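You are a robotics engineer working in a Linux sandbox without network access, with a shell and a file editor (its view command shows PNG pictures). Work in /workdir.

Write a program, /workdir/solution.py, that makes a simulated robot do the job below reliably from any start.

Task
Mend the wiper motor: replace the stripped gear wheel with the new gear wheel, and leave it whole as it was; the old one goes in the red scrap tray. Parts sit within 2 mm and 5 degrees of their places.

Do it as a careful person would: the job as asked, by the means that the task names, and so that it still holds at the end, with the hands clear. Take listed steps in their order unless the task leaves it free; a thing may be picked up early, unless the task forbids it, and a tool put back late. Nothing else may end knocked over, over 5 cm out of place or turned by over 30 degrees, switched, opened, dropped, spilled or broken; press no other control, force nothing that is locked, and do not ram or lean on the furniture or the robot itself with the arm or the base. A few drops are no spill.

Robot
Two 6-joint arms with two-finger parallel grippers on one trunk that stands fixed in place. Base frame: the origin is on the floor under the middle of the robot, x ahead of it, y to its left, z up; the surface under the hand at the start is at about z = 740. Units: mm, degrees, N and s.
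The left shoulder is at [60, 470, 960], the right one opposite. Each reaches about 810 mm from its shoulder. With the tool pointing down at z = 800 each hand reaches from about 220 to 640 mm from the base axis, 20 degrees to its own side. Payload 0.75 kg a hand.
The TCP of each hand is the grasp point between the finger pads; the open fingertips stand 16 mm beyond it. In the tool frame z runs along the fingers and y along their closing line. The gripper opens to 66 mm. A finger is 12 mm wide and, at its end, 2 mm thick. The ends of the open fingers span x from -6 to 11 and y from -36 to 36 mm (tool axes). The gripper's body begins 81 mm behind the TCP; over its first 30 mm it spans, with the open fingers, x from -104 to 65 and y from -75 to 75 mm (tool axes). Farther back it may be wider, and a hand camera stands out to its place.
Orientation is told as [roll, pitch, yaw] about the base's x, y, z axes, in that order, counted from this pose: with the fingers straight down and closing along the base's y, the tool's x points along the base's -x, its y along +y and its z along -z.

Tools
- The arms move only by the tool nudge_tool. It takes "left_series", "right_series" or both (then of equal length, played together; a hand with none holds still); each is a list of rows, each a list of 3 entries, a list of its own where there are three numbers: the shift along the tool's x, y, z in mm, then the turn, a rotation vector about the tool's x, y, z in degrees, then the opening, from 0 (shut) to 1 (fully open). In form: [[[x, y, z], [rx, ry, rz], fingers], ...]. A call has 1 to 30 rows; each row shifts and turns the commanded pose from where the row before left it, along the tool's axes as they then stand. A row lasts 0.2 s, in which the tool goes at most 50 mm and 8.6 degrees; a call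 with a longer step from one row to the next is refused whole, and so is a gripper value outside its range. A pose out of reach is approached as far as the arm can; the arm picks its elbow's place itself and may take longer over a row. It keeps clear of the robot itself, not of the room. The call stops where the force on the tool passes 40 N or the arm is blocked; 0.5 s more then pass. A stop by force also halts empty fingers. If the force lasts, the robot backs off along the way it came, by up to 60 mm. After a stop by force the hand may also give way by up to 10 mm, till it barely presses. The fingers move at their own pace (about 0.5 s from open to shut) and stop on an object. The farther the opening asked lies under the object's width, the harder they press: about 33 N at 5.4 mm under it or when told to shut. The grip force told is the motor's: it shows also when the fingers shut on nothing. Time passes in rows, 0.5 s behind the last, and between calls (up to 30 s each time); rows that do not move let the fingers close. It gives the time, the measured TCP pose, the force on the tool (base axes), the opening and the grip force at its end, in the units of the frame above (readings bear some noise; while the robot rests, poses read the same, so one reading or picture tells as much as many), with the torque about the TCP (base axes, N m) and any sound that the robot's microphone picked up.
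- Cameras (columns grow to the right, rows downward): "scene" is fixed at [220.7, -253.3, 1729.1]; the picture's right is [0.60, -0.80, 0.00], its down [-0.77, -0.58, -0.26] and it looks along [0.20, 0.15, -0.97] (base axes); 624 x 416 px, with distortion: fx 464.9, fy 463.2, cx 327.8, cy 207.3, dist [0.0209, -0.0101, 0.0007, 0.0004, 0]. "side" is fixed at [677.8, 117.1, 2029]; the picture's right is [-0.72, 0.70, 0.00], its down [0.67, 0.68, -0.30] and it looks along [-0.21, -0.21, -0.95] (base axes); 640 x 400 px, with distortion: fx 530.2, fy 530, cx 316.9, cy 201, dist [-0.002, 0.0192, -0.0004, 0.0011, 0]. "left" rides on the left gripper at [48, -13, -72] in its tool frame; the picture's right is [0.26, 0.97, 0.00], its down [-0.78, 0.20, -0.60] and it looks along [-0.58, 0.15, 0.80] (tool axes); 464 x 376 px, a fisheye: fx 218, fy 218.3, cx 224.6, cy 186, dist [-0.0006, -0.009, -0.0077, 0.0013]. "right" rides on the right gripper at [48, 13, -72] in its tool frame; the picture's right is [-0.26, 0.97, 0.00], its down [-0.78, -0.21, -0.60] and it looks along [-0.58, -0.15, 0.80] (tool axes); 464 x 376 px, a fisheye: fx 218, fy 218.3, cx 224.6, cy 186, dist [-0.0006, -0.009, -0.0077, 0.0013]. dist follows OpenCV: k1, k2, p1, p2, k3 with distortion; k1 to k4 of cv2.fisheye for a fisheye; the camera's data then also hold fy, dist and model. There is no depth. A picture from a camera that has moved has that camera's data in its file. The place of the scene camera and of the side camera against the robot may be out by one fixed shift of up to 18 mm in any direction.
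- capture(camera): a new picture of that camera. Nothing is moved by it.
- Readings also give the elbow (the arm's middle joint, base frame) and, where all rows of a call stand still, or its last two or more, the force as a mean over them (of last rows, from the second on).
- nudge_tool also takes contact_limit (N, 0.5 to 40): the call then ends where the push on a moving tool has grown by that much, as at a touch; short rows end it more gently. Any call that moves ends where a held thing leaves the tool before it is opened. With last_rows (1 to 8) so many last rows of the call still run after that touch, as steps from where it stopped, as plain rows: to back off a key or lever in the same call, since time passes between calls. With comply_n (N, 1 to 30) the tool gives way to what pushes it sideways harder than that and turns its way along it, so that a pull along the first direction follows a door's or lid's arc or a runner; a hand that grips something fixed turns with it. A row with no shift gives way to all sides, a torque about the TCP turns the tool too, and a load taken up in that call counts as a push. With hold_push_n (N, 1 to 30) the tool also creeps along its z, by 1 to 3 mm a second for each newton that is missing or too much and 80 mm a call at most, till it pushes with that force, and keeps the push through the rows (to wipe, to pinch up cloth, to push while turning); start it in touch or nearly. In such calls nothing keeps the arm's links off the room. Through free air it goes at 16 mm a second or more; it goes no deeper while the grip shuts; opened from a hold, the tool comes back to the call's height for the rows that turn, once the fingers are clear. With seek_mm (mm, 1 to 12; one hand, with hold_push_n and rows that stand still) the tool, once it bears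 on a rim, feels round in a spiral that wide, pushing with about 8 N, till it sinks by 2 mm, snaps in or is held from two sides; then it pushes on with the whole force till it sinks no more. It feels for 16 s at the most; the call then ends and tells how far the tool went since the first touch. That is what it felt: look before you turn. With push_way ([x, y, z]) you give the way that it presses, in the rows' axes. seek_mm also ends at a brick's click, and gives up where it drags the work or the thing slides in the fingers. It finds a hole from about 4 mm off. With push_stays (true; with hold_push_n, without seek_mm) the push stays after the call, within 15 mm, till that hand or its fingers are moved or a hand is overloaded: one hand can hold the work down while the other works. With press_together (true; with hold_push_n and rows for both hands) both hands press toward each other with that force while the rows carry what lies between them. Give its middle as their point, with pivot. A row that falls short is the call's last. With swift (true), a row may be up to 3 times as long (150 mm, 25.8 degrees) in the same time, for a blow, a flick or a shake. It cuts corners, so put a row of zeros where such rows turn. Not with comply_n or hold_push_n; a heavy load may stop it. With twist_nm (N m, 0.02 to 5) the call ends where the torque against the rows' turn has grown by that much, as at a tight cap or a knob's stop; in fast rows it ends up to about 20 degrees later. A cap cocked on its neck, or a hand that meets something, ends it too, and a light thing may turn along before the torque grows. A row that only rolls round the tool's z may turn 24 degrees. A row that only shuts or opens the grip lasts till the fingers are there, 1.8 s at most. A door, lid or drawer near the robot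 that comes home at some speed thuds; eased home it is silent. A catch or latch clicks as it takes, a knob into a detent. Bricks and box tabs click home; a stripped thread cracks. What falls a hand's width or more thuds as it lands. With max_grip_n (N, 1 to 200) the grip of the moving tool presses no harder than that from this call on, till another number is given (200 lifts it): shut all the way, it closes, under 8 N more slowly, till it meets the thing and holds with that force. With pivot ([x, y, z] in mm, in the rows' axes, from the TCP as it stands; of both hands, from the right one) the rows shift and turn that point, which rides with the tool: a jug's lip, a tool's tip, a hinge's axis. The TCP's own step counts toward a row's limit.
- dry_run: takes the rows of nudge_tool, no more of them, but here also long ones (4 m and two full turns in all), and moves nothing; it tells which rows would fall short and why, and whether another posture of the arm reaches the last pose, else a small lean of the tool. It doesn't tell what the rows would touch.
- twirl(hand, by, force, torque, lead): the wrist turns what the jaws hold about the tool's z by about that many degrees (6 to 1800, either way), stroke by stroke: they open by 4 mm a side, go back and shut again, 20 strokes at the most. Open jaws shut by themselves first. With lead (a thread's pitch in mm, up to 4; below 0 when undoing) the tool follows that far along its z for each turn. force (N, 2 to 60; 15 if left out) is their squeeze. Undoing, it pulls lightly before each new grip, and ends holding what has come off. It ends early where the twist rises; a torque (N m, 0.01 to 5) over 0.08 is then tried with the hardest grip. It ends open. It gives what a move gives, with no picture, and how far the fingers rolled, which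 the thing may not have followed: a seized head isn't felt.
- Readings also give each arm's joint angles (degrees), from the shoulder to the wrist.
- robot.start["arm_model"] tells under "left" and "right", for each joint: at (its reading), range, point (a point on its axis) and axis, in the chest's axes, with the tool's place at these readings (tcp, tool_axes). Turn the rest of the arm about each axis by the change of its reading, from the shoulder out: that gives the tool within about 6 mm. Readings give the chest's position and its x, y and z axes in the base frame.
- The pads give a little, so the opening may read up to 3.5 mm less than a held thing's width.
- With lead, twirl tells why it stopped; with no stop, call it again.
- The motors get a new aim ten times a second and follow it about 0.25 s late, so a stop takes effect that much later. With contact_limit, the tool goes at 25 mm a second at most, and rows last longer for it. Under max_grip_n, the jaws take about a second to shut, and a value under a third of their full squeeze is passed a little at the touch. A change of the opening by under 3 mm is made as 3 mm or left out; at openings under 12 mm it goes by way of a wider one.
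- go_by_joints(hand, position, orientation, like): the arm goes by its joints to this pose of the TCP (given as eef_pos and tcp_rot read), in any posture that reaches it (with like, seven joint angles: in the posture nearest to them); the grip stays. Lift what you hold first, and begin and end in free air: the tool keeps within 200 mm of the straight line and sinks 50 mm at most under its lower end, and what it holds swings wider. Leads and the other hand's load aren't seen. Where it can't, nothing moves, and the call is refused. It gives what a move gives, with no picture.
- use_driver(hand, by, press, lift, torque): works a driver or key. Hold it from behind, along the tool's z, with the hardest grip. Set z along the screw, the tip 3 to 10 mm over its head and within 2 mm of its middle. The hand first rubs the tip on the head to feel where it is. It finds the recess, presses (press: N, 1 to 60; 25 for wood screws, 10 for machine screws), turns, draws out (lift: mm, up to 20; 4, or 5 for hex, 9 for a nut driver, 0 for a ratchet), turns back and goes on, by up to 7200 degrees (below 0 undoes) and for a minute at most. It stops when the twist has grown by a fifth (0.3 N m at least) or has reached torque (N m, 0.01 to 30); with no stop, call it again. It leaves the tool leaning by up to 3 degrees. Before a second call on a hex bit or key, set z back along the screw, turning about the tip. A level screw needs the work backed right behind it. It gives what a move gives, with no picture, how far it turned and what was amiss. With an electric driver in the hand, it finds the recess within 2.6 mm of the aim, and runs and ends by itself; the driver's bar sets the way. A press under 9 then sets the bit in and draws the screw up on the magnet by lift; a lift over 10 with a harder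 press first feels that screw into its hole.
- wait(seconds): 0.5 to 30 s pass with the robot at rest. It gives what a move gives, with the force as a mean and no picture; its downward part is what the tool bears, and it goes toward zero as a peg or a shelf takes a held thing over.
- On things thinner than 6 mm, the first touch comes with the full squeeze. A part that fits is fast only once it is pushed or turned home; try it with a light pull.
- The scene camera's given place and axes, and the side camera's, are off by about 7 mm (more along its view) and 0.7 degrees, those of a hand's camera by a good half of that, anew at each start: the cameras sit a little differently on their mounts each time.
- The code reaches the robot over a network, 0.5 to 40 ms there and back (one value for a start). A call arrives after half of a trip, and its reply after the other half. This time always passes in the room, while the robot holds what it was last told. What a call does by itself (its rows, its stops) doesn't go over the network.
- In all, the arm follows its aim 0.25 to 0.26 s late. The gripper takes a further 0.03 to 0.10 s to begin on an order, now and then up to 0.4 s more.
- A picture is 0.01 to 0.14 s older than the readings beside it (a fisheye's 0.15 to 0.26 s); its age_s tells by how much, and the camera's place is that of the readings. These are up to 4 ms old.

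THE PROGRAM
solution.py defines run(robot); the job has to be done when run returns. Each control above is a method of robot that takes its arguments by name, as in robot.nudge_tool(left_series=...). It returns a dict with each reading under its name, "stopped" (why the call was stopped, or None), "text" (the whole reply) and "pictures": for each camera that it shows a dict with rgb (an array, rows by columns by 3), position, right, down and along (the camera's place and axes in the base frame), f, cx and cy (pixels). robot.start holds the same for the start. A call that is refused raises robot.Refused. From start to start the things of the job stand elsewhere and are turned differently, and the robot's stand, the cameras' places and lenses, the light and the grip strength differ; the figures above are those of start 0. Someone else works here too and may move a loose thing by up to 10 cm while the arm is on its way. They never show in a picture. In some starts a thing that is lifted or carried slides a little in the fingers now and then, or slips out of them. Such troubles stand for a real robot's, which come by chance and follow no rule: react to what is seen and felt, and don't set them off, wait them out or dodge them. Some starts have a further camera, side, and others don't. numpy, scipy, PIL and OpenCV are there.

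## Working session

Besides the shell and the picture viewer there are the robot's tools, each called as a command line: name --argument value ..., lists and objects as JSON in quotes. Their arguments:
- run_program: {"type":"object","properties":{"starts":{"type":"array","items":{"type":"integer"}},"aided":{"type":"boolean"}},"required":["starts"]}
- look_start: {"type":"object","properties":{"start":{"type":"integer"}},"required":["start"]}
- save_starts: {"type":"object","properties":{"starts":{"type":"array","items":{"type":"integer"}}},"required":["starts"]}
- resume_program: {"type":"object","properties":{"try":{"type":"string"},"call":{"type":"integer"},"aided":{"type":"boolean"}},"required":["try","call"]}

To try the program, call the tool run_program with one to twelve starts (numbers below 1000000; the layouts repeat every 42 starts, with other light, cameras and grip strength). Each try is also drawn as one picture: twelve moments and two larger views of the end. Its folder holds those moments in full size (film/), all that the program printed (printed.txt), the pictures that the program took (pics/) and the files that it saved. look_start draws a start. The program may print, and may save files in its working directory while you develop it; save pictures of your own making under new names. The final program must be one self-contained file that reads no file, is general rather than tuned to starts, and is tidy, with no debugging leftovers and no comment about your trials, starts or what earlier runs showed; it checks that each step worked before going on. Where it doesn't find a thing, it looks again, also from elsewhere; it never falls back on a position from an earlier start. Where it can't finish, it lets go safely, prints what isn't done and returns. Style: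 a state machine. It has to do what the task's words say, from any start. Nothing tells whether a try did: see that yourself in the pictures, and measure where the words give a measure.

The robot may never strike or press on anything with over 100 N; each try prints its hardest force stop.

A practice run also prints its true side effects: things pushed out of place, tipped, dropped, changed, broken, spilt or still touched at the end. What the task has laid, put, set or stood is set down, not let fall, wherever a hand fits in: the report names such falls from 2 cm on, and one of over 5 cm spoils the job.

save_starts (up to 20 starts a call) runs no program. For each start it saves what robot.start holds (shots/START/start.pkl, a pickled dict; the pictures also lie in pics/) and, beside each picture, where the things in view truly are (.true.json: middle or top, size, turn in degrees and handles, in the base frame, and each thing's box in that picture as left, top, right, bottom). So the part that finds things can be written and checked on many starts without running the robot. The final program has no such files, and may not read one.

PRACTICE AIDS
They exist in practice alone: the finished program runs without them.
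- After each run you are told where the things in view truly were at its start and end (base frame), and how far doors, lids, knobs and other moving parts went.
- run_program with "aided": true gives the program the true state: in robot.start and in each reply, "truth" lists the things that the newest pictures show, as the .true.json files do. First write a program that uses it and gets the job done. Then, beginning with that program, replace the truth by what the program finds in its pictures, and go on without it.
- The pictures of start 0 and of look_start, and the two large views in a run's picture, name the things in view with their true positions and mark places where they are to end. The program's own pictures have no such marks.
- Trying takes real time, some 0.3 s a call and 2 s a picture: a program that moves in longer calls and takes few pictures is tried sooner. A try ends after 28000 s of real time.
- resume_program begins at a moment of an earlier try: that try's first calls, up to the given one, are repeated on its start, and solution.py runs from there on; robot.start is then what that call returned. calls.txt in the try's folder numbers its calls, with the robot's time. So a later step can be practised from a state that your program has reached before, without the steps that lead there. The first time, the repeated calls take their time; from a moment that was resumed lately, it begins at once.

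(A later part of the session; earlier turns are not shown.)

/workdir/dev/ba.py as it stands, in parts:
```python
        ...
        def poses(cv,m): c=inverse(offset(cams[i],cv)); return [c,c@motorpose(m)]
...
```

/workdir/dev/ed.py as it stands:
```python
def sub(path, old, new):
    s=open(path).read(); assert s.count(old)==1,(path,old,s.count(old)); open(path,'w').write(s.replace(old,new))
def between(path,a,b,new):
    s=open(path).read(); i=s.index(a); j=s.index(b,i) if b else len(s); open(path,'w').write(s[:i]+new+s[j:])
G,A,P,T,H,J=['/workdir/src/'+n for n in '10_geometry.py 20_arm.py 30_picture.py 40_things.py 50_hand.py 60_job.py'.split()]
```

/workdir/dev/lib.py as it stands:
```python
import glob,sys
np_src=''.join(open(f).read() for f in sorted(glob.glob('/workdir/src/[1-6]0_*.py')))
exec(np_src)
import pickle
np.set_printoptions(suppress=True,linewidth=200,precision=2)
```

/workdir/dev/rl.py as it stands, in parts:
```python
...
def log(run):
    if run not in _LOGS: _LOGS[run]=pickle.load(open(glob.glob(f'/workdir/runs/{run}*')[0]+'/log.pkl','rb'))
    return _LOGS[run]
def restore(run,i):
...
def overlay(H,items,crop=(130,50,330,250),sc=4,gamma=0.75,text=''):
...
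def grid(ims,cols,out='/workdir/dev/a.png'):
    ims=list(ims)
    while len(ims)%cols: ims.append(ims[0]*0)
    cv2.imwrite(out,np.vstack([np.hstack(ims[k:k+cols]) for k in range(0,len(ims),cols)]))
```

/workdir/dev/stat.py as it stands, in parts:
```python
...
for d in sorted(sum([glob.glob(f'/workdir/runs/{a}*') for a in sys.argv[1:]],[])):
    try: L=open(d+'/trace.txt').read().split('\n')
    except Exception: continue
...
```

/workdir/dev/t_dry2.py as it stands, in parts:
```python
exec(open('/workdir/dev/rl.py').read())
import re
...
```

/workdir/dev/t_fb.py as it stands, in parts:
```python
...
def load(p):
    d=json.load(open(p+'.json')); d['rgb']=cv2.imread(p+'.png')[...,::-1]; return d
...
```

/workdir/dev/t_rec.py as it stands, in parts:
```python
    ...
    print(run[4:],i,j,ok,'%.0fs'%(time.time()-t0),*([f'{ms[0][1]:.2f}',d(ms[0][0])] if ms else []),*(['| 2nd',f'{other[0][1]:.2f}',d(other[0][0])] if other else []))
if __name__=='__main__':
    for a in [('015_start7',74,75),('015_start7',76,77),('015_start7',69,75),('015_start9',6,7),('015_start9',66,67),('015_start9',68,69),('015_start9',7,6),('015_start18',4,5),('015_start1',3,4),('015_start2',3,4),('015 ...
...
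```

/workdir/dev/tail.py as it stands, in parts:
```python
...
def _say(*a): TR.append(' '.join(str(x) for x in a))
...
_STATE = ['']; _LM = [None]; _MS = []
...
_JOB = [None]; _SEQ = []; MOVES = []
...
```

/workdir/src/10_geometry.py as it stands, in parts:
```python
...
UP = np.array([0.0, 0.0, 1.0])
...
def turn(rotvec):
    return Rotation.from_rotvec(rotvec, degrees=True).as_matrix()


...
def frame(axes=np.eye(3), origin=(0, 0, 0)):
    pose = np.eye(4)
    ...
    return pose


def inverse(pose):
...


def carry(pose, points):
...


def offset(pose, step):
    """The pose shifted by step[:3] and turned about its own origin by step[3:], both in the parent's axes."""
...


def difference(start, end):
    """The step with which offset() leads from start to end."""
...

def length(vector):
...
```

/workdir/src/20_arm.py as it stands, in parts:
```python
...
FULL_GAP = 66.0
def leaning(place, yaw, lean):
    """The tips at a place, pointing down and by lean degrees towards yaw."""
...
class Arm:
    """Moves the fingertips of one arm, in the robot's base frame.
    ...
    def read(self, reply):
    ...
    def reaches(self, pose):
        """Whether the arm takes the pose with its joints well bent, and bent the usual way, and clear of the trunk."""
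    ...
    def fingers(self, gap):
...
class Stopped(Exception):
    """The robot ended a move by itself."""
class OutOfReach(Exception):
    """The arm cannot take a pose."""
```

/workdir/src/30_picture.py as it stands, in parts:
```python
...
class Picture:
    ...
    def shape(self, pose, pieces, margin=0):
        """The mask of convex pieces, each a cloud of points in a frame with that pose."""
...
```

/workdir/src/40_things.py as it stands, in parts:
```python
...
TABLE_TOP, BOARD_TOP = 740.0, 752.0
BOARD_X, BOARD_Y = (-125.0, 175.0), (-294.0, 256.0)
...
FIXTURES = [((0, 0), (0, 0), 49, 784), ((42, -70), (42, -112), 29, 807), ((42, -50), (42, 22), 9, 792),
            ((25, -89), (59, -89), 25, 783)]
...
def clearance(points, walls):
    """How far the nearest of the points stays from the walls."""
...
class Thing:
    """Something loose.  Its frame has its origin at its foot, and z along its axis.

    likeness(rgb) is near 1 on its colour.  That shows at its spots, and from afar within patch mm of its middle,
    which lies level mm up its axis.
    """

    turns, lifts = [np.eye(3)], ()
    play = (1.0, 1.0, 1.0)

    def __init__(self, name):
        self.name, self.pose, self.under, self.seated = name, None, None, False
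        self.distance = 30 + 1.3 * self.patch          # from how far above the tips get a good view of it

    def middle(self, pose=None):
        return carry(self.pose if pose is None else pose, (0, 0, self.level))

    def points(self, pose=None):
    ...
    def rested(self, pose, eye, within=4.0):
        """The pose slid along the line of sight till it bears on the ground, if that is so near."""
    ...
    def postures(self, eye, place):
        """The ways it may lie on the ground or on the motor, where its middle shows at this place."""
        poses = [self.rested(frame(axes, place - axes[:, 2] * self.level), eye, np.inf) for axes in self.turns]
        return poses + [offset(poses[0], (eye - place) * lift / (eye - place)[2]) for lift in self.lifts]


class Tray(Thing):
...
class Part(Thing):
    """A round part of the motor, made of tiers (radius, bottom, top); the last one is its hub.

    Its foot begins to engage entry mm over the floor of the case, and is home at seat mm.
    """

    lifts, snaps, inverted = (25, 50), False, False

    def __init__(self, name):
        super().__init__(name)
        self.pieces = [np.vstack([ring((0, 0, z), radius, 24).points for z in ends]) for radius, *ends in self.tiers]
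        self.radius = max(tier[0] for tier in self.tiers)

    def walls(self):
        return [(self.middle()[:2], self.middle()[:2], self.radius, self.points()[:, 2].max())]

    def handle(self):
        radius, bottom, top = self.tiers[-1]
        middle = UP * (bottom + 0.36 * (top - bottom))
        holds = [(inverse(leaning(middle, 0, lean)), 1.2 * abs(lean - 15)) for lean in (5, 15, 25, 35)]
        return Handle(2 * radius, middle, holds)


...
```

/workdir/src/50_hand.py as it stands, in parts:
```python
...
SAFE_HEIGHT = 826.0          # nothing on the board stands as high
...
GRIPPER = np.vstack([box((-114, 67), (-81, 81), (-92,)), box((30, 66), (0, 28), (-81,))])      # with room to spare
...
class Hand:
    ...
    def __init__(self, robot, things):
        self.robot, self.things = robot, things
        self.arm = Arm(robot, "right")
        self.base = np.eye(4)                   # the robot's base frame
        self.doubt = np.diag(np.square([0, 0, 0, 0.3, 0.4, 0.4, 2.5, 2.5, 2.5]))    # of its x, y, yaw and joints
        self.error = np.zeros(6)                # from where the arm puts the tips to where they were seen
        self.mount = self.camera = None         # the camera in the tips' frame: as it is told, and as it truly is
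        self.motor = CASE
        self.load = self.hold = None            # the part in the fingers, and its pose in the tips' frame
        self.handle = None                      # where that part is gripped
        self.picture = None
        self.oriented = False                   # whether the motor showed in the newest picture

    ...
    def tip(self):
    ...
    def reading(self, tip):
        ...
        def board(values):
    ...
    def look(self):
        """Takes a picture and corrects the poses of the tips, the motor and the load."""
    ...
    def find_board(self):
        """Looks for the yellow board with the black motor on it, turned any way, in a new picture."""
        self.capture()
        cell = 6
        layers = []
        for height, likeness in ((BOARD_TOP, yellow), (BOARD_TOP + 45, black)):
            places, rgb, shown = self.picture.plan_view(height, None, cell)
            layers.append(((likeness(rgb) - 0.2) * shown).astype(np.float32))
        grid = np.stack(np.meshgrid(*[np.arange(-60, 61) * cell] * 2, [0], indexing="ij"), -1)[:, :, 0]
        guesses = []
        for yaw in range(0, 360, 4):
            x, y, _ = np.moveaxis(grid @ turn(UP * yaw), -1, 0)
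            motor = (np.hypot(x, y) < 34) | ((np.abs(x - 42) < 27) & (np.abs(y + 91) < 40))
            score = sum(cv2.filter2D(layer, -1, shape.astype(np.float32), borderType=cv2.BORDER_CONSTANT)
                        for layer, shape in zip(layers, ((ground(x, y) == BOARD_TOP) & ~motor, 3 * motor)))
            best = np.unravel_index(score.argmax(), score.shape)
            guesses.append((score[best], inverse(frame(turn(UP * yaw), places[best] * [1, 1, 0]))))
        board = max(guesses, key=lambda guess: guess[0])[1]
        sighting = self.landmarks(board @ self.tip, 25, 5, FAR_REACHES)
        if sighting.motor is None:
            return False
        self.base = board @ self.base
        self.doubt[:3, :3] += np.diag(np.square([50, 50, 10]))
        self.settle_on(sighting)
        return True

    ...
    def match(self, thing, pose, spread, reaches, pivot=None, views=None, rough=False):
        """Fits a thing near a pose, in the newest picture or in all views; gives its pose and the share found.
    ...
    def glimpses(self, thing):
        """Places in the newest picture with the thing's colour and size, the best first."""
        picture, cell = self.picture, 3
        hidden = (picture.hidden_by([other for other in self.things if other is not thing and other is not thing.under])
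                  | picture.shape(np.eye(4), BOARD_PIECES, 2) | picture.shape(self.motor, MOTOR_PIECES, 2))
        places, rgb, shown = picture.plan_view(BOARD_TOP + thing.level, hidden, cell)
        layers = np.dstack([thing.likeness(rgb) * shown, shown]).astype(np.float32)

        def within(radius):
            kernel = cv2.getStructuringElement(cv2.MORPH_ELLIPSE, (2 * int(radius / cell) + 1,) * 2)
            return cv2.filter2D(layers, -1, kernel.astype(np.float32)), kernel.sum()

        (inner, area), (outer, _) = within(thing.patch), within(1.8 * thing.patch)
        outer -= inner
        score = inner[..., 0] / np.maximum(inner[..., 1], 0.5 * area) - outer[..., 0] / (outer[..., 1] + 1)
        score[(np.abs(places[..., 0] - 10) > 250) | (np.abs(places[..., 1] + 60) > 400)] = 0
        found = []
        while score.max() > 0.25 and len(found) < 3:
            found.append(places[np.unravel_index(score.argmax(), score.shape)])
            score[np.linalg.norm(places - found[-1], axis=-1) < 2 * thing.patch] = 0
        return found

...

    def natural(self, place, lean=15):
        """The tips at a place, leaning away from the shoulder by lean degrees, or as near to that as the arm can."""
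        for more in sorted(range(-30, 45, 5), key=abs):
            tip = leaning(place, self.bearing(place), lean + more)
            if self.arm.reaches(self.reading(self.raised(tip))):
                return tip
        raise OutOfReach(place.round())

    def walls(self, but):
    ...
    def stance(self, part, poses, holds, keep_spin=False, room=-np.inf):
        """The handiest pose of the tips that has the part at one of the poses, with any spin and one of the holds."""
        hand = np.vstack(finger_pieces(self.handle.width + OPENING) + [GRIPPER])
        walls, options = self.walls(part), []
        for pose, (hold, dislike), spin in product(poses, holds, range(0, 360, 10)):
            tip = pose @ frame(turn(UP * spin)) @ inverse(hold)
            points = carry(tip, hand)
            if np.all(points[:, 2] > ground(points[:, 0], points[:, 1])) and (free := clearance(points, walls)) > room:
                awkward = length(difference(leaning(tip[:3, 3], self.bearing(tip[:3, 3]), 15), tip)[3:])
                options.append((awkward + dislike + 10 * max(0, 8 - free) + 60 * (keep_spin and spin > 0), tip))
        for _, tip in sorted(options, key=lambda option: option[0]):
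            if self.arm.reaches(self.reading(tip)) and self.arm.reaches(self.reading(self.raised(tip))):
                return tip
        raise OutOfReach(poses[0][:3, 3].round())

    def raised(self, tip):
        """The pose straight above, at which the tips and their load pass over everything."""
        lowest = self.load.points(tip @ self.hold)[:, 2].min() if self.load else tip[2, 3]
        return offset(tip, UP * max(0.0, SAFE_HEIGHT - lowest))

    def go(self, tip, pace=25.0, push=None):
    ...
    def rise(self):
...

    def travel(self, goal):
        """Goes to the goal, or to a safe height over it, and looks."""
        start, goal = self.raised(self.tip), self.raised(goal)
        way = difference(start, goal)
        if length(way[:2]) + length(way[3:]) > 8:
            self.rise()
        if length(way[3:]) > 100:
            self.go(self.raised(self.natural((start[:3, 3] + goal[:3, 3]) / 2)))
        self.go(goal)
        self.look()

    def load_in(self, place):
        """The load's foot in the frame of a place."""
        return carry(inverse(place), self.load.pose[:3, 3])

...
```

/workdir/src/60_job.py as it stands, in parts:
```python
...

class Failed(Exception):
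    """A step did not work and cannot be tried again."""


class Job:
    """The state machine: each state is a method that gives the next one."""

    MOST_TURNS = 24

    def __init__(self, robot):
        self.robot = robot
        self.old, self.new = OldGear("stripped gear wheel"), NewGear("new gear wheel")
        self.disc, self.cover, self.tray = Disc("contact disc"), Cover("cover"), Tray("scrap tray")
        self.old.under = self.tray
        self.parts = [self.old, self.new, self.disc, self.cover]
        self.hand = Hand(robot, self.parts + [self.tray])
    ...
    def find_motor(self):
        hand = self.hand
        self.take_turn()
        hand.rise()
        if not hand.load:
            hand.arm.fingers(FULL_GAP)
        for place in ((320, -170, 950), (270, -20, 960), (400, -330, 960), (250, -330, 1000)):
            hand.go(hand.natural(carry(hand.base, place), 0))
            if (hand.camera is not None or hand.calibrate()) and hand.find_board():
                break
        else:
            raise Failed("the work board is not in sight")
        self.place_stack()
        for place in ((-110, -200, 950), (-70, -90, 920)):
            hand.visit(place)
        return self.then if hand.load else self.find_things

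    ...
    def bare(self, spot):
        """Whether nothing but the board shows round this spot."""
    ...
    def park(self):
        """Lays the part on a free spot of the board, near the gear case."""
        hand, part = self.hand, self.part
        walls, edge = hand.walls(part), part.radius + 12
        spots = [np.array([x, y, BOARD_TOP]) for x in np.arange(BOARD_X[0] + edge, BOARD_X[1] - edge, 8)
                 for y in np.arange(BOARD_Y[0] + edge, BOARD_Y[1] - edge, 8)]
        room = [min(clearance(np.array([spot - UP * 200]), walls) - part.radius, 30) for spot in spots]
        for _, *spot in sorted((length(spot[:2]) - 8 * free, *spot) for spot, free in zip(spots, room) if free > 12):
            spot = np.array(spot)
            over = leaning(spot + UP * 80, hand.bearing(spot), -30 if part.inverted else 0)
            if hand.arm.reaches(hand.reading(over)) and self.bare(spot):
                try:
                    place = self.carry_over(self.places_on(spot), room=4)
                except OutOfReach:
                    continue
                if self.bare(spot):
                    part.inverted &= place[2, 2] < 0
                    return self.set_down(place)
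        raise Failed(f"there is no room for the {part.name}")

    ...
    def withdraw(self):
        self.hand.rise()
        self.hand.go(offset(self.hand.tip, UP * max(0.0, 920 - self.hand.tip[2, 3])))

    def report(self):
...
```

View /workdir/dev/a.png

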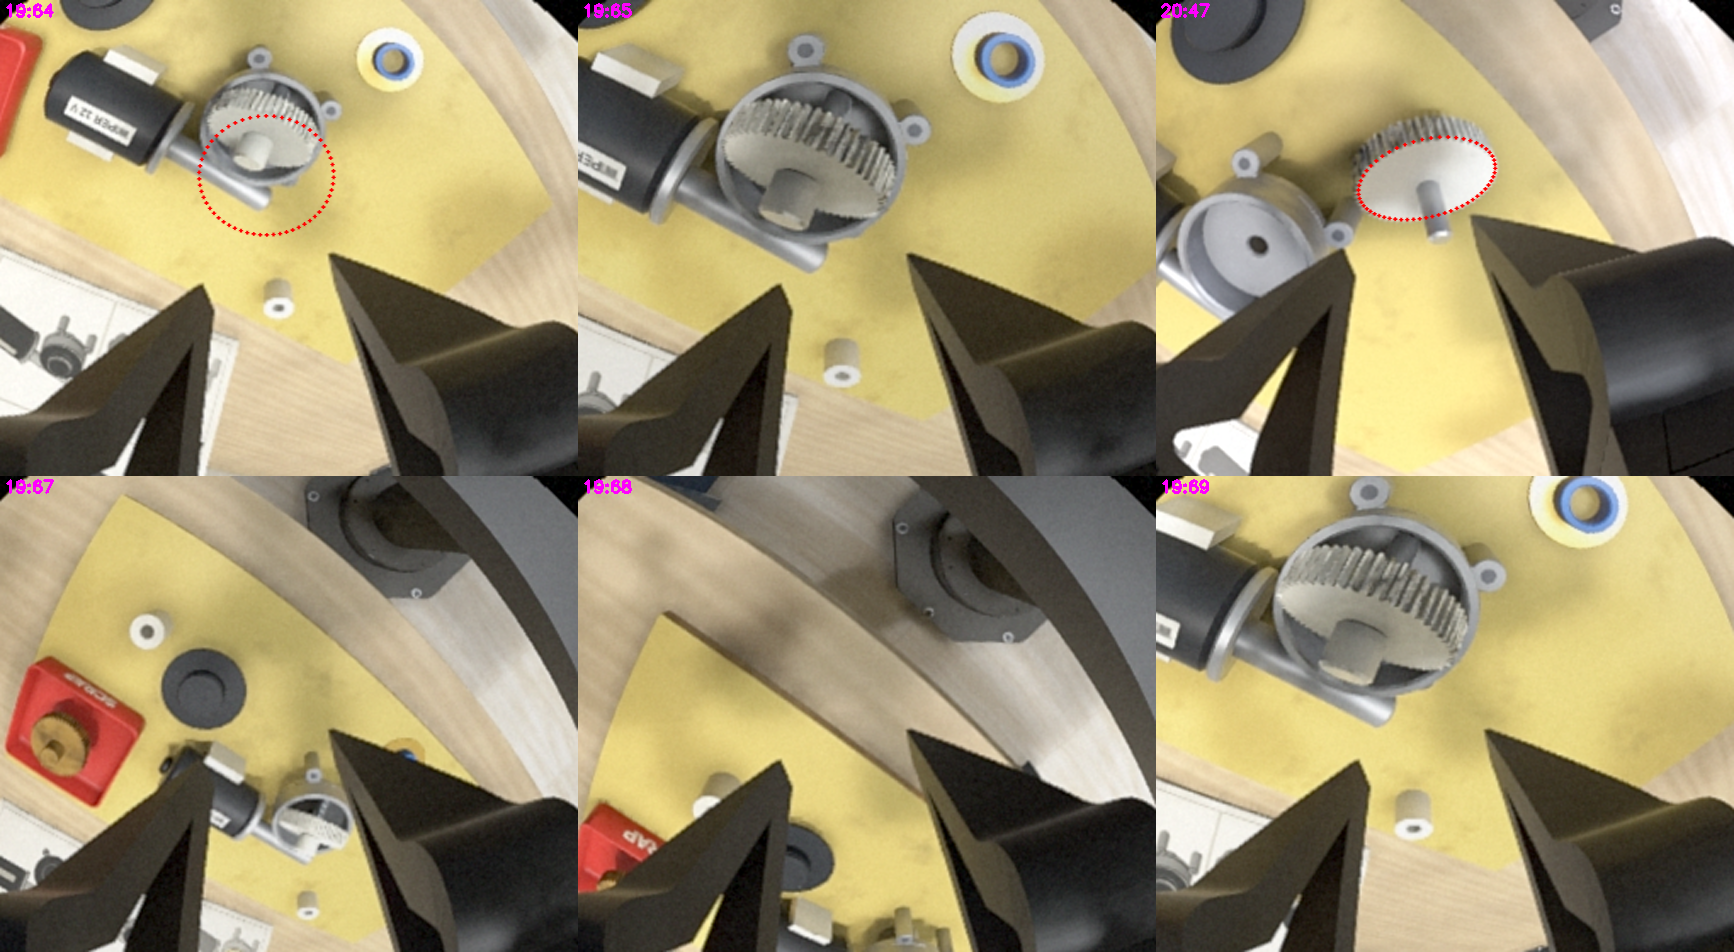

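```bash
cd /workdir && python3 - <<'E'
import json,glob,numpy as np
out=[];names=set();ng=[]
for s in range(42):
    T={}
    for f in glob.glob(f'shots/{s}/pics/*.true.json'):
        d=json.load(open(f)); d=d if isinstance(d,list) else d.get('things',d)
        for t in d: T[t['name']]=t
    names|=set(T)
    c=np.array(T['gear case cover']['centre'][:2]); l=T.get('wiper motor leaflet')
    g=T.get('new gear wheel'); ng.append((s,tuple(c.astype(int).tolist()),tuple((np.array(g['centre'][:2])-c).astype(int).tolist()) if g else None))
    if l:
        a=np.radians(l['yaw']); u=np.array([np.cos(a),np.sin(a)]); v=np.array([-u[1],u[0]]); P=np.array([np.array(l['centre'][:2])-c+i*u*l['size'][0]/2+j*v*l['size'][1]/2 for i in(-1,1) for j in(-1,1)])
        out.append((s,int(P[:,0].min()),int(l['centre'][0]-c[0])))
print(names); print(sorted(out,key=lambda o:o[1])[:12], len(out)); print(ng)
E
python3 - <<'E'
import cv2
a=cv2.imread('/workdir/shots/19/pics/000_scene.png'); import glob; b=[cv2.imread(f) for f in sorted(glob.glob('/workdir/runs/021_start19/film/*'))]; print(len(b),b[0].shape)
cv2.imwrite('/workdir/dev/a.png',cv2.hconcat([cv2.resize(a,(936,624)),cv2.resize(b[-3],(int(624*b[-3].shape[1]/b[-3].shape[0]),624))]))
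E
```

```text
{'gear case cover', 'wiper motor leaflet', 'red scrap tray', 'new gear wheel', 'wiper motor', 'scrap', 'yellow work board'}
[(11, 206, 321), (14, 211, 359), (1, 224, 346), (39, 227, 338), (41, 229, 333), (10, 230, 345), (36, 231, 353), (31, 232, 354), (12, 233, 355), (33, 240, 337), (24, 246, 357), (17, 254, 358)] 15
[(0, (427, -41), (-106, -142)), (1, (377, 9), (-41, -239)), (2, (427, -41), (-97, -268)), (3, (427, 9), (-115, -62)), (4, (427, -41), (-101, -140)), (5, (427, -41), (-97, -91)), (6, (427, -41), (-104, -177)), (7, (427, -41), (-104, -55)), (8, (377, 9), (-58, -282)), (9, (377, 9), (-77, -315)), (10, (327, -41), (-64, -256)), (11, (377, 9), (-82, -252)), (12, (377, 9), (-83, -207)), (13, (427, -41), (-105, -206)), (14, (377, 9), (-69, -265)), (15, (327, 9), (-99, -53)), (16, (377, 9), (-45, -237)), (17, (377, 9), (-73, -222)), (18, (427, 9), (-95, -62)), (19, (427, 9), (-84, -84)), (20, (427, 9), (-106, -18)), (21, (377, 9), (-36, -241)), (22, (377, 9), (-43, -292)), (23, (377, 9), (-31, -235)), (24, (377, 9), (-36, -217)), (25, (427, -41), (-101, -191)), (26, (427, -41), (-92, -128)), (27, (427, 9), (-104, -183)), (28, (377, 9), (-57, -275)), (29, (377, 9), (-60, -260)), (30, (427, -41), (-100, -231)), (31, (377, 9), (-71, -242)), (32, (327, 9), (-34, -226)), (33, (377, 9), (-68, -265)), (34, (427, -41), (-106, -12)), (35, (427, -41), (-106, -238)), (36, (377, 9), (-91, -215)), (37, (377, 9), (-43, -315)), (38, (427, -41), (-104, -259)), (39, (427, -41), (-112, -112)), (40, (377, 9), (-92, -182)), (41, (377, 9), (-58, -252))]
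12 (400, 640, 3)
```

View /workdir/dev/a.png

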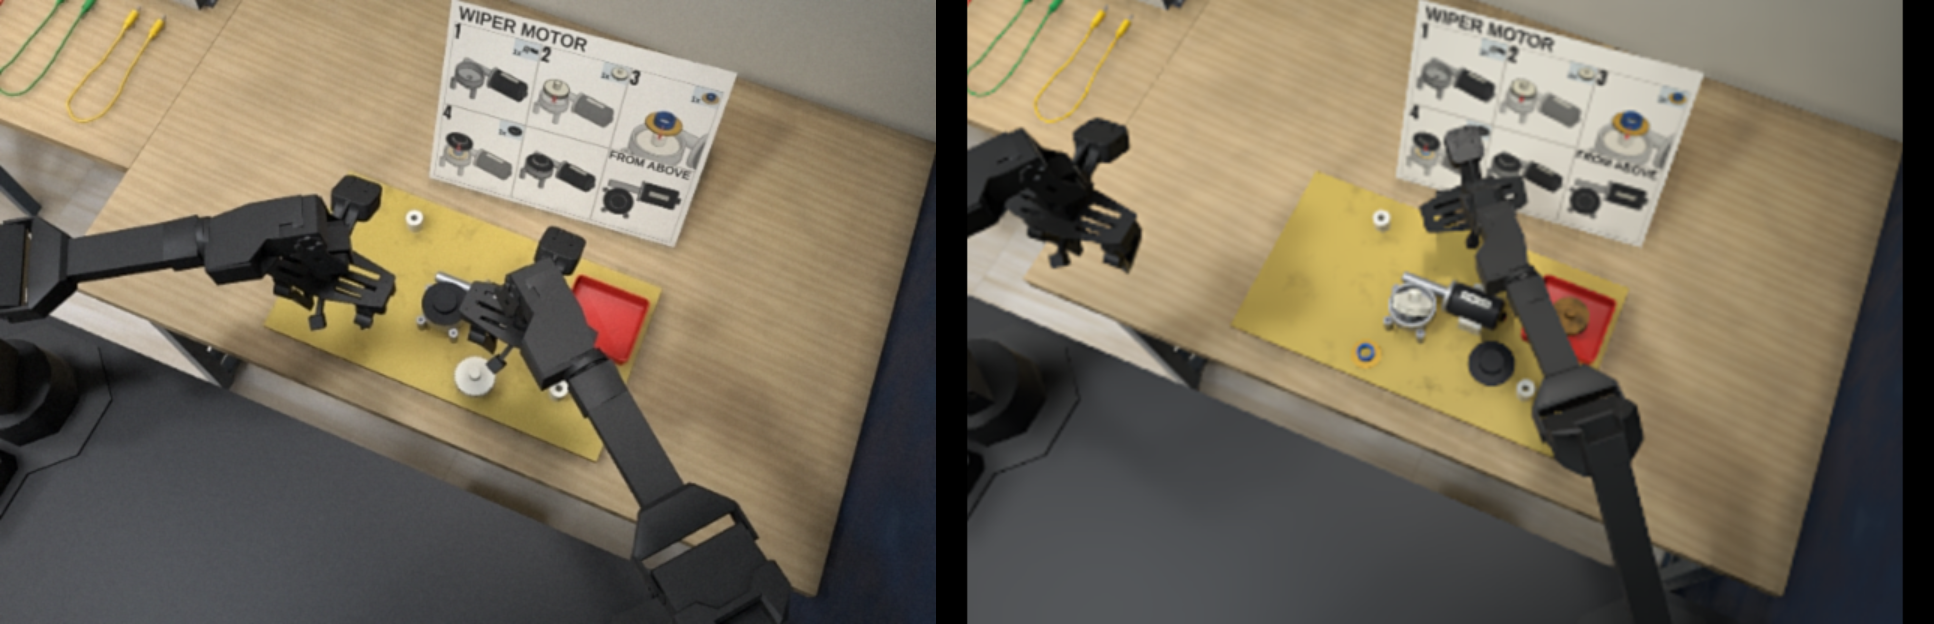

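```bash
cd /workdir && grep -n "def reaches" -A8 src/20_arm.py | head -12 && python3 - <<'E'
exec(open('dev/ed.py').read())
sub(T,'''        poses = [self.rested(frame(axes, place - axes[:, 2] * self.level), eye, np.inf) for axes in self.turns]
        return poses + [offset(poses[0], (eye - place) * lift / (eye - place)[2]) for lift in self.lifts]
''','''        poses = [self.rested(frame(axes, place - axes[:, 2] * self.level), eye, np.inf) for axes in self.turns]
        lifts = self.lifts if clearance(place[None] * [1, 1, 0], FIXTURES) < 20 else (0,)
        return [offset(pose, (eye - place) * lift / (eye - place)[2]) for lift in lifts for pose in poses]
''')
sub(T,"turns, lifts = [np.eye(3)], ()\n","lifts = (0,)\n")
sub(T,'''    lifts, snaps, inverted = (25, 50), False, False
''','''    lifts, snaps, inverted = (0, 25, 48), False, False
    turns = [np.eye(3)] + [turn([0, 0, yaw]) @ turn([0, 35, 0]) for yaw in range(0, 360, 45)]
''')
sub(T,'''        holds = [(inverse(leaning(middle, 0, lean)), 1.2 * abs(lean - 15)) for lean in (5, 15, 25, 35)]
''','''        leans = {15: 0, 5: 12, 25: 12, 35: 24, -10: 45, 45: 50, -25: 70, 55: 90}
        holds = [(inverse(leaning(middle, 0, lean)), dislike) for lean, dislike in leans.items()]
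''')
sub(H,'''            if self.arm.reaches(self.reading(self.raised(tip))):
                return tip
        raise OutOfReach(place.round())
''','''            if self.takes(self.raised(tip)):
                return tip
        raise OutOfReach(place.round())
''')
sub(H,'''    def natural(self, place, lean=15):''','''    def takes(self, tip):
        """Whether the arm takes a pose, and keeps the hand off the leaflet that leans back from behind the board."""
        x, _, z = carry(tip, np.vstack([GRIPPER, np.zeros(3)])).T
        behind = self.found_board and np.any(x > BOARD_X[1] + 20 + 0.65 * (z - TABLE_TOP))
        return not behind and self.arm.reaches(self.reading(tip))

    def natural(self, place, lean=15):''')
sub(H,"            if self.arm.reaches(self.reading(tip)) and self.arm.reaches(self.reading(self.raised(tip))):\n","            if self.takes(tip) and self.takes(self.raised(tip)):\n")
sub(H,'''        self.oriented = False                   # whether''','''        self.found_board = False
        self.oriented = False                   # whether''')
sub(H,"        self.base = board @ self.base\n","        self.base, self.found_board = board @ self.base, True\n")
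sub(H,'''        return offset(tip, UP * max(0.0, SAFE_HEIGHT - lowest))
''','''        tops = [thing.points()[:, 2].max() + 10 for thing in self.things
                if thing is not self.load and thing.pose is not None]
        return offset(tip, UP * max(0.0, max([SAFE_HEIGHT] + tops) - lowest))
''')
between(H,"    def travel(self, goal):","    def load_in(self",'''    def fly(self, goal):
        """Goes to the goal, or to a safe height over it."""
        start, goal = self.raised(self.tip), self.raised(goal)
        way = difference(start, goal)
        if length(way[:2]) + length(way[3:]) > 8:
            self.rise()
        if length(way[3:]) > 100:
            self.go(self.raised(self.natural((start[:3, 3] + goal[:3, 3]) / 2)))
        self.go(goal)

    def travel(self, goal):
        self.fly(goal)
        self.look()

''')
sub(H,"        score[(np.abs(places[..., 0] - 10) > 250) | (np.abs(places[..., 1] + 60) > 400)] = 0\n","        score[(np.abs(places[..., 0] + 10) > 210) | (np.abs(places[..., 1] + 60) > 400)] = 0\n")
sub(J,'''        hand.rise()
        if not hand.load:
            hand.arm.fingers(FULL_GAP)
        for place in ((320, -170, 950), (270, -20, 960), (400, -330, 960), (250, -330, 1000)):
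            hand.go(hand.natural(carry(hand.base, place), 0))
''','''        hand.rise()
        if not hand.load:
            hand.arm.fingers(FULL_GAP)
        for place in OVERVIEWS:
            hand.fly(hand.natural(carry(hand.base, place), 0))
''')
sub(J,'''class Failed(Exception):''','''OVERVIEWS = [(320, -170, 950), (270, -20, 960), (400, -330, 960), (250, -330, 1000)]      # in the base frame


class Failed(Exception):''')
sub(J,'''        self.hand.rise()
        self.hand.go(offset(self.hand.tip, UP * max(0.0, 920 - self.hand.tip[2, 3])))
''','''        self.hand.fly(self.hand.natural(carry(self.hand.base, OVERVIEWS[0]), 0))
''')
sub(J,'''            if hand.arm.reaches(hand.reading(over)) and self.bare(spot):''','''            if carry(inverse(hand.base), spot)[0] > 240 and hand.takes(over) and self.bare(spot):''')
E
cat > dev/x_drop.py <<'E'
# fault injection: lets go of the load somewhere along a carry
import os, time
_rng = np.random.default_rng(int(time.time() * 1000) % 2**31); _LEFT = dict(DROPS) if 'DROPS' in globals() else {'cover': 2, 'contact disc': 2, 'stripped gear wheel': 1, 'new gear wheel': 2}
_send = Arm.send
def _dropping(s, poses):
    J = _JOB[0]; H = J and J.hand
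    if H and H.load and s is H.arm and _LEFT.get(H.load.name) and len(poses) > 6 and not H.load.seated:
        far = length(difference(s.told, poses[-1])[:2]) > 40
        if _rng.random() < (0.6 if far else 0.08) and (_STATE[0] != 'park' or _LEFT[H.load.name] > 1 or _rng.random() < 0.3):
            _LEFT[H.load.name] -= 1; k = int(_rng.integers(1, len(poses) - 3))
            _send(s, poses[:k]); s.opening = (s.gap + 14) / 66; _send(s, poses[k:k + 2])
            _say('   DROP', H.load.name, H.tip[:3, 3]); raise Stopped(f'drop {H.load.name[:3]} {_STATE[0]} {H.tip[:3, 3].round()}')
    _send(s, poses)
Arm.send = _dropping
E
cat mk.sh; ./mk.sh dev/x_drop.py
```

```text
77:    def reaches(self, pose):
78-        """Whether the arm takes the pose with its joints well bent, and bent the usual way, and clear of the trunk."""
79-        away = pose[:3, 3] - self.shoulder
80-        joints, reached = self.solve(pose, [np.degrees(np.arctan2(away[1], away[0])), 10, 80, 0, 80, 0])
81-        if not (reached and joints[2] > 32 and abs(joints[3]) < 110 and joints[4] > 18 and abs(joints[5]) < 160):
82-            return False
83-        row = self.row(offset(self.forward(joints - self.bias)[0], (-6, 0, -4)), max(0.6, self.opening))
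84-        return pose[0, 3] > 285 or "body" not in self.robot.dry_run(**{self.side + "_series": [row]})["text"]
85-
#!/bin/sh
cd /workdir
if [ "$1" = final ]; then cat src/[1-6]0_*.py > solution.py; else cat src/[1-6]0_*.py dev/tail.py $1 > solution.py; fi
python3 -c "import ast;ast.parse(open('solution.py').read())"; wc -l solution.py
1566 solution.py
```

```bash
cd /workdir && sed -i 's/MOST_TURNS = 24/MOST_TURNS = 40/' src/60_job.py && ./mk.sh dev/x_drop.py
```

```text
1566 solution.py
```

run_program --starts '[15,26,27,29,30,34]' --aided true

```text
start 15: the program ran to its end; ended at 121 s after 93 calls; force stops 0; side effects: none; picture: runs/023_start15/film.png
truly, at the start (base frame, mm): new gear wheel middle [228.0, -44.0, 779.0], turned 161.0 degrees; gear case cover middle [327.0, 9.0, 805.0], turned -90.0 degrees; scrap top [407.0, -215.0, 756.0], turned -90.0 degrees; red scrap tray middle [407.0, -215.0, 767.0], turned -90.0 degrees; wiper motor middle [342.0, -37.0, 778.0], turned -90.0 degrees; yellow work board middle [352.0, -10.0, 761.0], turned -90.0 degrees; wiper motor leaflet middle [719.0, -24.0, 873.0], turned -93.0 degrees
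truly, at the end (base frame, mm): new gear wheel middle [228.0, -44.0, 779.0], turned 161.0 degrees; contact disc middle [309.0, -154.0, 758.0], turned -91.0 degrees; gear case cover middle [251.0, 76.0, 762.0], turned -50.0 degrees; stripped gear wheel middle [327.0, 9.0, 783.0], turned -90.0 degrees; scrap top [407.0, -215.0, 756.0], turned -90.0 degrees; red scrap tray middle [407.0, -215.0, 767.0], turned -90.0 degrees; wiper motor middle [341.0, -37.0, 778.0], turned -90.0 degrees; yellow work board middle [352.0, -10.0, 761.0], turned -90.0 degrees; wiper motor leaflet middle [719.0, -24.0, 873.0], turned -93.0 degrees
stopped: drop con park [-30. -77. 836.]
cannot go on (Failed): the contact disc is not to be found
not done: the new gear wheel is not in its place; the contact disc is not in its place; the cover is not in its place; the stripped gear wheel is not in the scrap tray
appr:cov park:cov appr:con park:con reco:con give:con with:con looks 32

start 26: the program ran to its end; ended at 174 s after 122 calls; force stops 0; side effects: none; picture: runs/023_start26/film.png
truly, at the start (base frame, mm): new gear wheel middle [335.0, -169.0, 779.0], turned 59.0 degrees; gear case cover middle [427.0, -41.0, 805.0], turned -90.0 degrees; scrap top [507.0, -265.0, 756.0], turned -90.0 degrees; wiper motor middle [442.0, -87.0, 778.0], turned -90.0 degrees; yellow work board middle [452.0, -60.0, 761.0], turned -90.0 degrees; red scrap tray middle [507.0, -265.0, 767.0], turned -90.0 degrees
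truly, at the end (base frame, mm): new gear wheel middle [335.0, -169.0, 779.0], turned 60.0 degrees; contact disc middle [186.0, -92.0, 52.0], turned 4.0 degrees; gear case cover middle [351.0, 42.0, 762.0], turned -80.0 degrees; stripped gear wheel middle [427.0, -40.0, 783.0], turned -89.0 degrees; scrap top [507.0, -265.0, 756.0], turned -90.0 degrees; wiper motor middle [442.0, -86.0, 778.0], turned -90.0 degrees; yellow work board middle [452.0, -60.0, 761.0], turned -90.0 degrees; red scrap tray middle [507.0, -265.0, 767.0], turned -90.0 degrees
stopped: drop cov park [-30.  33. 839.]
stopped: drop con park [-88. -41. 835.]
cannot go on (Failed): the contact disc is not to be found
not done: the new gear wheel is not in its place; the contact disc is not in its place; the cover is not in its place; the stripped gear wheel is not in the scrap tray
appr:cov park:cov reco:cov appr:cov park:cov appr:con park:con reco:con give:con with:con looks 49

start 27: the program ran to its end; ended at 717 s after 534 calls; force stops 0; side effects: none; picture: runs/023_start27/film.png
truly, at the start (base frame, mm): new gear wheel middle [323.0, -174.0, 779.0], turned 10.0 degrees; gear case cover middle [427.0, 9.0, 805.0], turned -90.0 degrees; scrap top [507.0, -215.0, 756.0], turned -90.0 degrees; wiper motor middle [442.0, -37.0, 778.0], turned -90.0 degrees; yellow work board middle [452.0, -10.0, 761.0], turned -90.0 degrees; red scrap tray middle [507.0, -215.0, 767.0], turned -90.0 degrees
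truly, at the end (base frame, mm): new gear wheel middle [402.0, -84.0, 778.0], turned -24.0 degrees; contact disc middle [339.0, 34.0, 758.0], turned -79.0 degrees; gear case cover middle [341.0, -77.0, 762.0], turned -92.0 degrees; stripped gear wheel middle [507.0, -215.0, 783.0], turned -108.0 degrees; scrap top [507.0, -215.0, 756.0], turned -90.0 degrees; wiper motor middle [442.0, -37.0, 778.0], turned -90.0 degrees; red scrap tray middle [507.0, -215.0, 767.0], turned -90.0 degrees; yellow work board middle [452.0, -10.0, 761.0], turned -90.0 degrees
stopped: drop con park [-88.  23. 761.]
stopped: drop new line_up [ -71. -126.  867.]
stopped: drop new line_up [  1.  -4. 866.]
the fingers shut to 0 mm: that is not the grip sought on the new gear wheel
the fingers shut to 0 mm: that is not the grip sought on the new gear wheel
the fingers shut to 0 mm: that is not the grip sought on the new gear wheel
the fingers shut to 0 mm: that is not the grip sought on the new gear wheel
cannot go on (Failed): too many attempts
not done: the new gear wheel is not in its place; the contact disc is not in its place; the cover is not in its place
appr:cov park:cov appr:con park:con reco:con park:con appr:str scra:str appr:new reco:new appr:new reco:new appr:new appr:new appr:new appr:new appr:new appr:new appr:new appr:new appr:new appr:new appr:new appr:new appr:new appr:new appr:new appr:new appr:new appr:new appr:new appr:new appr:new appr:new appr:new appr:new appr:new appr:new appr:new appr:new appr:new appr:new appr:new give:new with:new looks 214

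start 29: the program ran to its end; ended at 315 s after 233 calls; force stops 0; side effects: none; picture: runs/023_start29/film.png
truly, at the start (base frame, mm): new gear wheel middle [317.0, -251.0, 779.0], turned 104.0 degrees; gear case cover middle [377.0, 9.0, 805.0], turned -90.0 degrees; scrap top [457.0, -215.0, 756.0], turned -90.0 degrees; wiper motor middle [392.0, -37.0, 778.0], turned -90.0 degrees; yellow work board middle [402.0, -10.0, 761.0], turned -90.0 degrees; red scrap tray middle [457.0, -215.0, 767.0], turned -90.0 degrees
truly, at the end (base frame, mm): new gear wheel middle [377.0, 9.0, 783.0], turned 128.0 degrees; contact disc middle [320.0, 43.0, 773.0], turned -90.0 degrees; gear case cover middle [298.0, -134.0, 762.0], turned -91.0 degrees; stripped gear wheel middle [457.0, -215.0, 783.0], turned -131.0 degrees; scrap top [457.0, -215.0, 756.0], turned -90.0 degrees; wiper motor middle [392.0, -37.0, 778.0], turned -90.0 degrees; red scrap tray middle [457.0, -215.0, 767.0], turned -90.0 degrees; yellow work board middle [402.0, -10.0, 761.0], turned -90.0 degrees
stopped: drop con park [-89.  52. 828.]
stopped: drop str scrap [  39. -110.  874.]
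stopped: drop new line_up [ -40. -165.  869.]
cannot go on (OutOfReach): [312.  46. 776.]
not done: the contact disc is not in its place; the cover is not in its place
appr:cov park:cov appr:con park:con reco:con appr:str scra:str reco:str appr:str appr:str scra:str appr:new reco:new appr:new inse:new appr:con give:con with:con looks 94

start 30: the program ran to its end; ended at 164 s after 109 calls; force stops 0; side effects: none; picture: runs/023_start30/film.png
truly, at the start (base frame, mm): new gear wheel middle [327.0, -272.0, 779.0], turned -21.0 degrees; gear case cover middle [427.0, -41.0, 805.0], turned -90.0 degrees; scrap top [507.0, -265.0, 756.0], turned -90.0 degrees; wiper motor middle [442.0, -87.0, 778.0], turned -90.0 degrees; yellow work board middle [452.0, -60.0, 761.0], turned -90.0 degrees; red scrap tray middle [507.0, -265.0, 767.0], turned -90.0 degrees
truly, at the end (base frame, mm): new gear wheel middle [327.0, -272.0, 779.0], turned -20.0 degrees; contact disc middle [426.0, -42.0, 801.0], turned -90.0 degrees; gear case cover middle [399.0, -83.0, 786.0], turned -74.0 degrees; stripped gear wheel middle [426.0, -41.0, 783.0], turned -90.0 degrees; scrap top [507.0, -265.0, 756.0], turned -90.0 degrees; wiper motor middle [441.0, -87.0, 778.0], turned -90.0 degrees; yellow work board middle [452.0, -60.0, 761.0], turned -90.0 degrees; red scrap tray middle [507.0, -265.0, 767.0], turned -90.0 degrees
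stopped: drop cov park [-45. -49. 841.]
cannot go on (Failed): the cover is not to be found
not done: the new gear wheel is not in its place; the contact disc is not in its place; the cover is not in its place; the stripped gear wheel is not in the scrap tray
appr:cov park:cov reco:cov appr:cov give:cov with:cov looks 45

start 34: the program ran to its end; ended at 144 s after 97 calls; force stops 0; side effects: none; picture: runs/023_start34/film.png
truly, at the start (base frame, mm): new gear wheel middle [321.0, -53.0, 779.0], turned 166.0 degrees; gear case cover middle [427.0, -41.0, 805.0], turned -90.0 degrees; scrap top [507.0, -265.0, 756.0], turned -90.0 degrees; yellow work board middle [452.0, -60.0, 761.0], turned -90.0 degrees; wiper motor middle [442.0, -87.0, 778.0], turned -90.0 degrees; red scrap tray middle [507.0, -265.0, 767.0], turned -90.0 degrees
truly, at the end (base frame, mm): new gear wheel middle [321.0, -53.0, 779.0], turned 166.0 degrees; contact disc middle [427.0, -40.0, 811.0], turned -91.0 degrees; gear case cover middle [358.0, -143.0, 762.0], turned -88.0 degrees; stripped gear wheel middle [428.0, -41.0, 783.0], turned -90.0 degrees; scrap top [507.0, -265.0, 756.0], turned -90.0 degrees; wiper motor middle [442.0, -87.0, 778.0], turned -90.0 degrees; yellow work board middle [452.0, -60.0, 761.0], turned -90.0 degrees; red scrap tray middle [507.0, -265.0, 767.0], turned -90.0 degrees
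stopped: drop con park [-32.  30. 833.]
cannot go on (Failed): the contact disc is not to be found
not done: the new gear wheel is not in its place; the contact disc is not in its place; the cover is not in its place; the stripped gear wheel is not in the scrap tray
appr:cov park:cov appr:con park:con reco:con give:con with:con looks 41
```

```bash
cd /workdir && cat > dev/drops.py <<'E'
exec(open('/workdir/dev/rl.py').read())
import re
NAMES={'stripped gear wheel':'old','new gear wheel':'new','contact disc':'disc','cover':'cover'}
def cases(pattern):
    for d in sorted(glob.glob(f'/workdir/runs/{pattern}*')):
        run=d.split('/')[-1]; n=-1
        try: T=open(d+'/trace.txt').read().split('\n')
        except Exception: continue
        for l in T:
            if m:=re.match(r'(\d+) c\d+',l): n=int(m[1])
            if m:=re.match(r'== recover (.*) t ',l):
                if n+2<len(log(run+'/'[:0])): yield run,n+1,m[1]
def truth(e,name):
    T={t['name']:t for t in e['truth'] or []}; t=T.get(name.replace('cover','gear case cover')); b=T.get('yellow work board')
    if t and b: return np.array(t['centre'])-[b['centre'][0]-25,b['centre'][1]+19,0],t['tilt']
    return (np.array(t['centre']) if t else None),t and t['tilt']
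if __name__=='__main__':
    ims=[]
    for pat in sys.argv[1].split(','):
        for run,i,name in cases(pat):
            J,H,e=restore(run,i+int(sys.argv[3]) if len(sys.argv)>3 else i); print(run,i,name,*truth(e,name))
            ims.append(overlay(H,[],crop=(70,0,390,260),sc=1.4,text=f'{run[9:]}:{i} {name[:4]}'))
    grid(ims,int(sys.argv[2]))
E
sed -i "s#glob.glob(f'/workdir/runs/{run}\*')\[0\]#sorted(glob.glob(f'/workdir/runs/{run}*'),key=len)[0]#" dev/rl.py; python3 dev/drops.py 023 4
```

```text
023_start15 25 contact disc [ -18. -163.  758.] 180
023_start26 17 cover [  3.   6. 811.] 1
023_start26 40 contact disc None None
023_start27 30 contact disc [-91.  22. 776.] 0
023_start27 59 new gear wheel [ -94. -166.  779.] 0
023_start27 68 new gear wheel [-25. -93. 778.] 143
023_start29 27 contact disc [-57.  34. 773.] 46
023_start29 41 stripped gear wheel [-23. -67. 773.] 46
023_start29 73 new gear wheel [ -57. -212.  805.] 0
023_start30 17 cover [-28. -42. 786.] 62
023_start34 34 contact disc [  0.   1. 811.] 13
```

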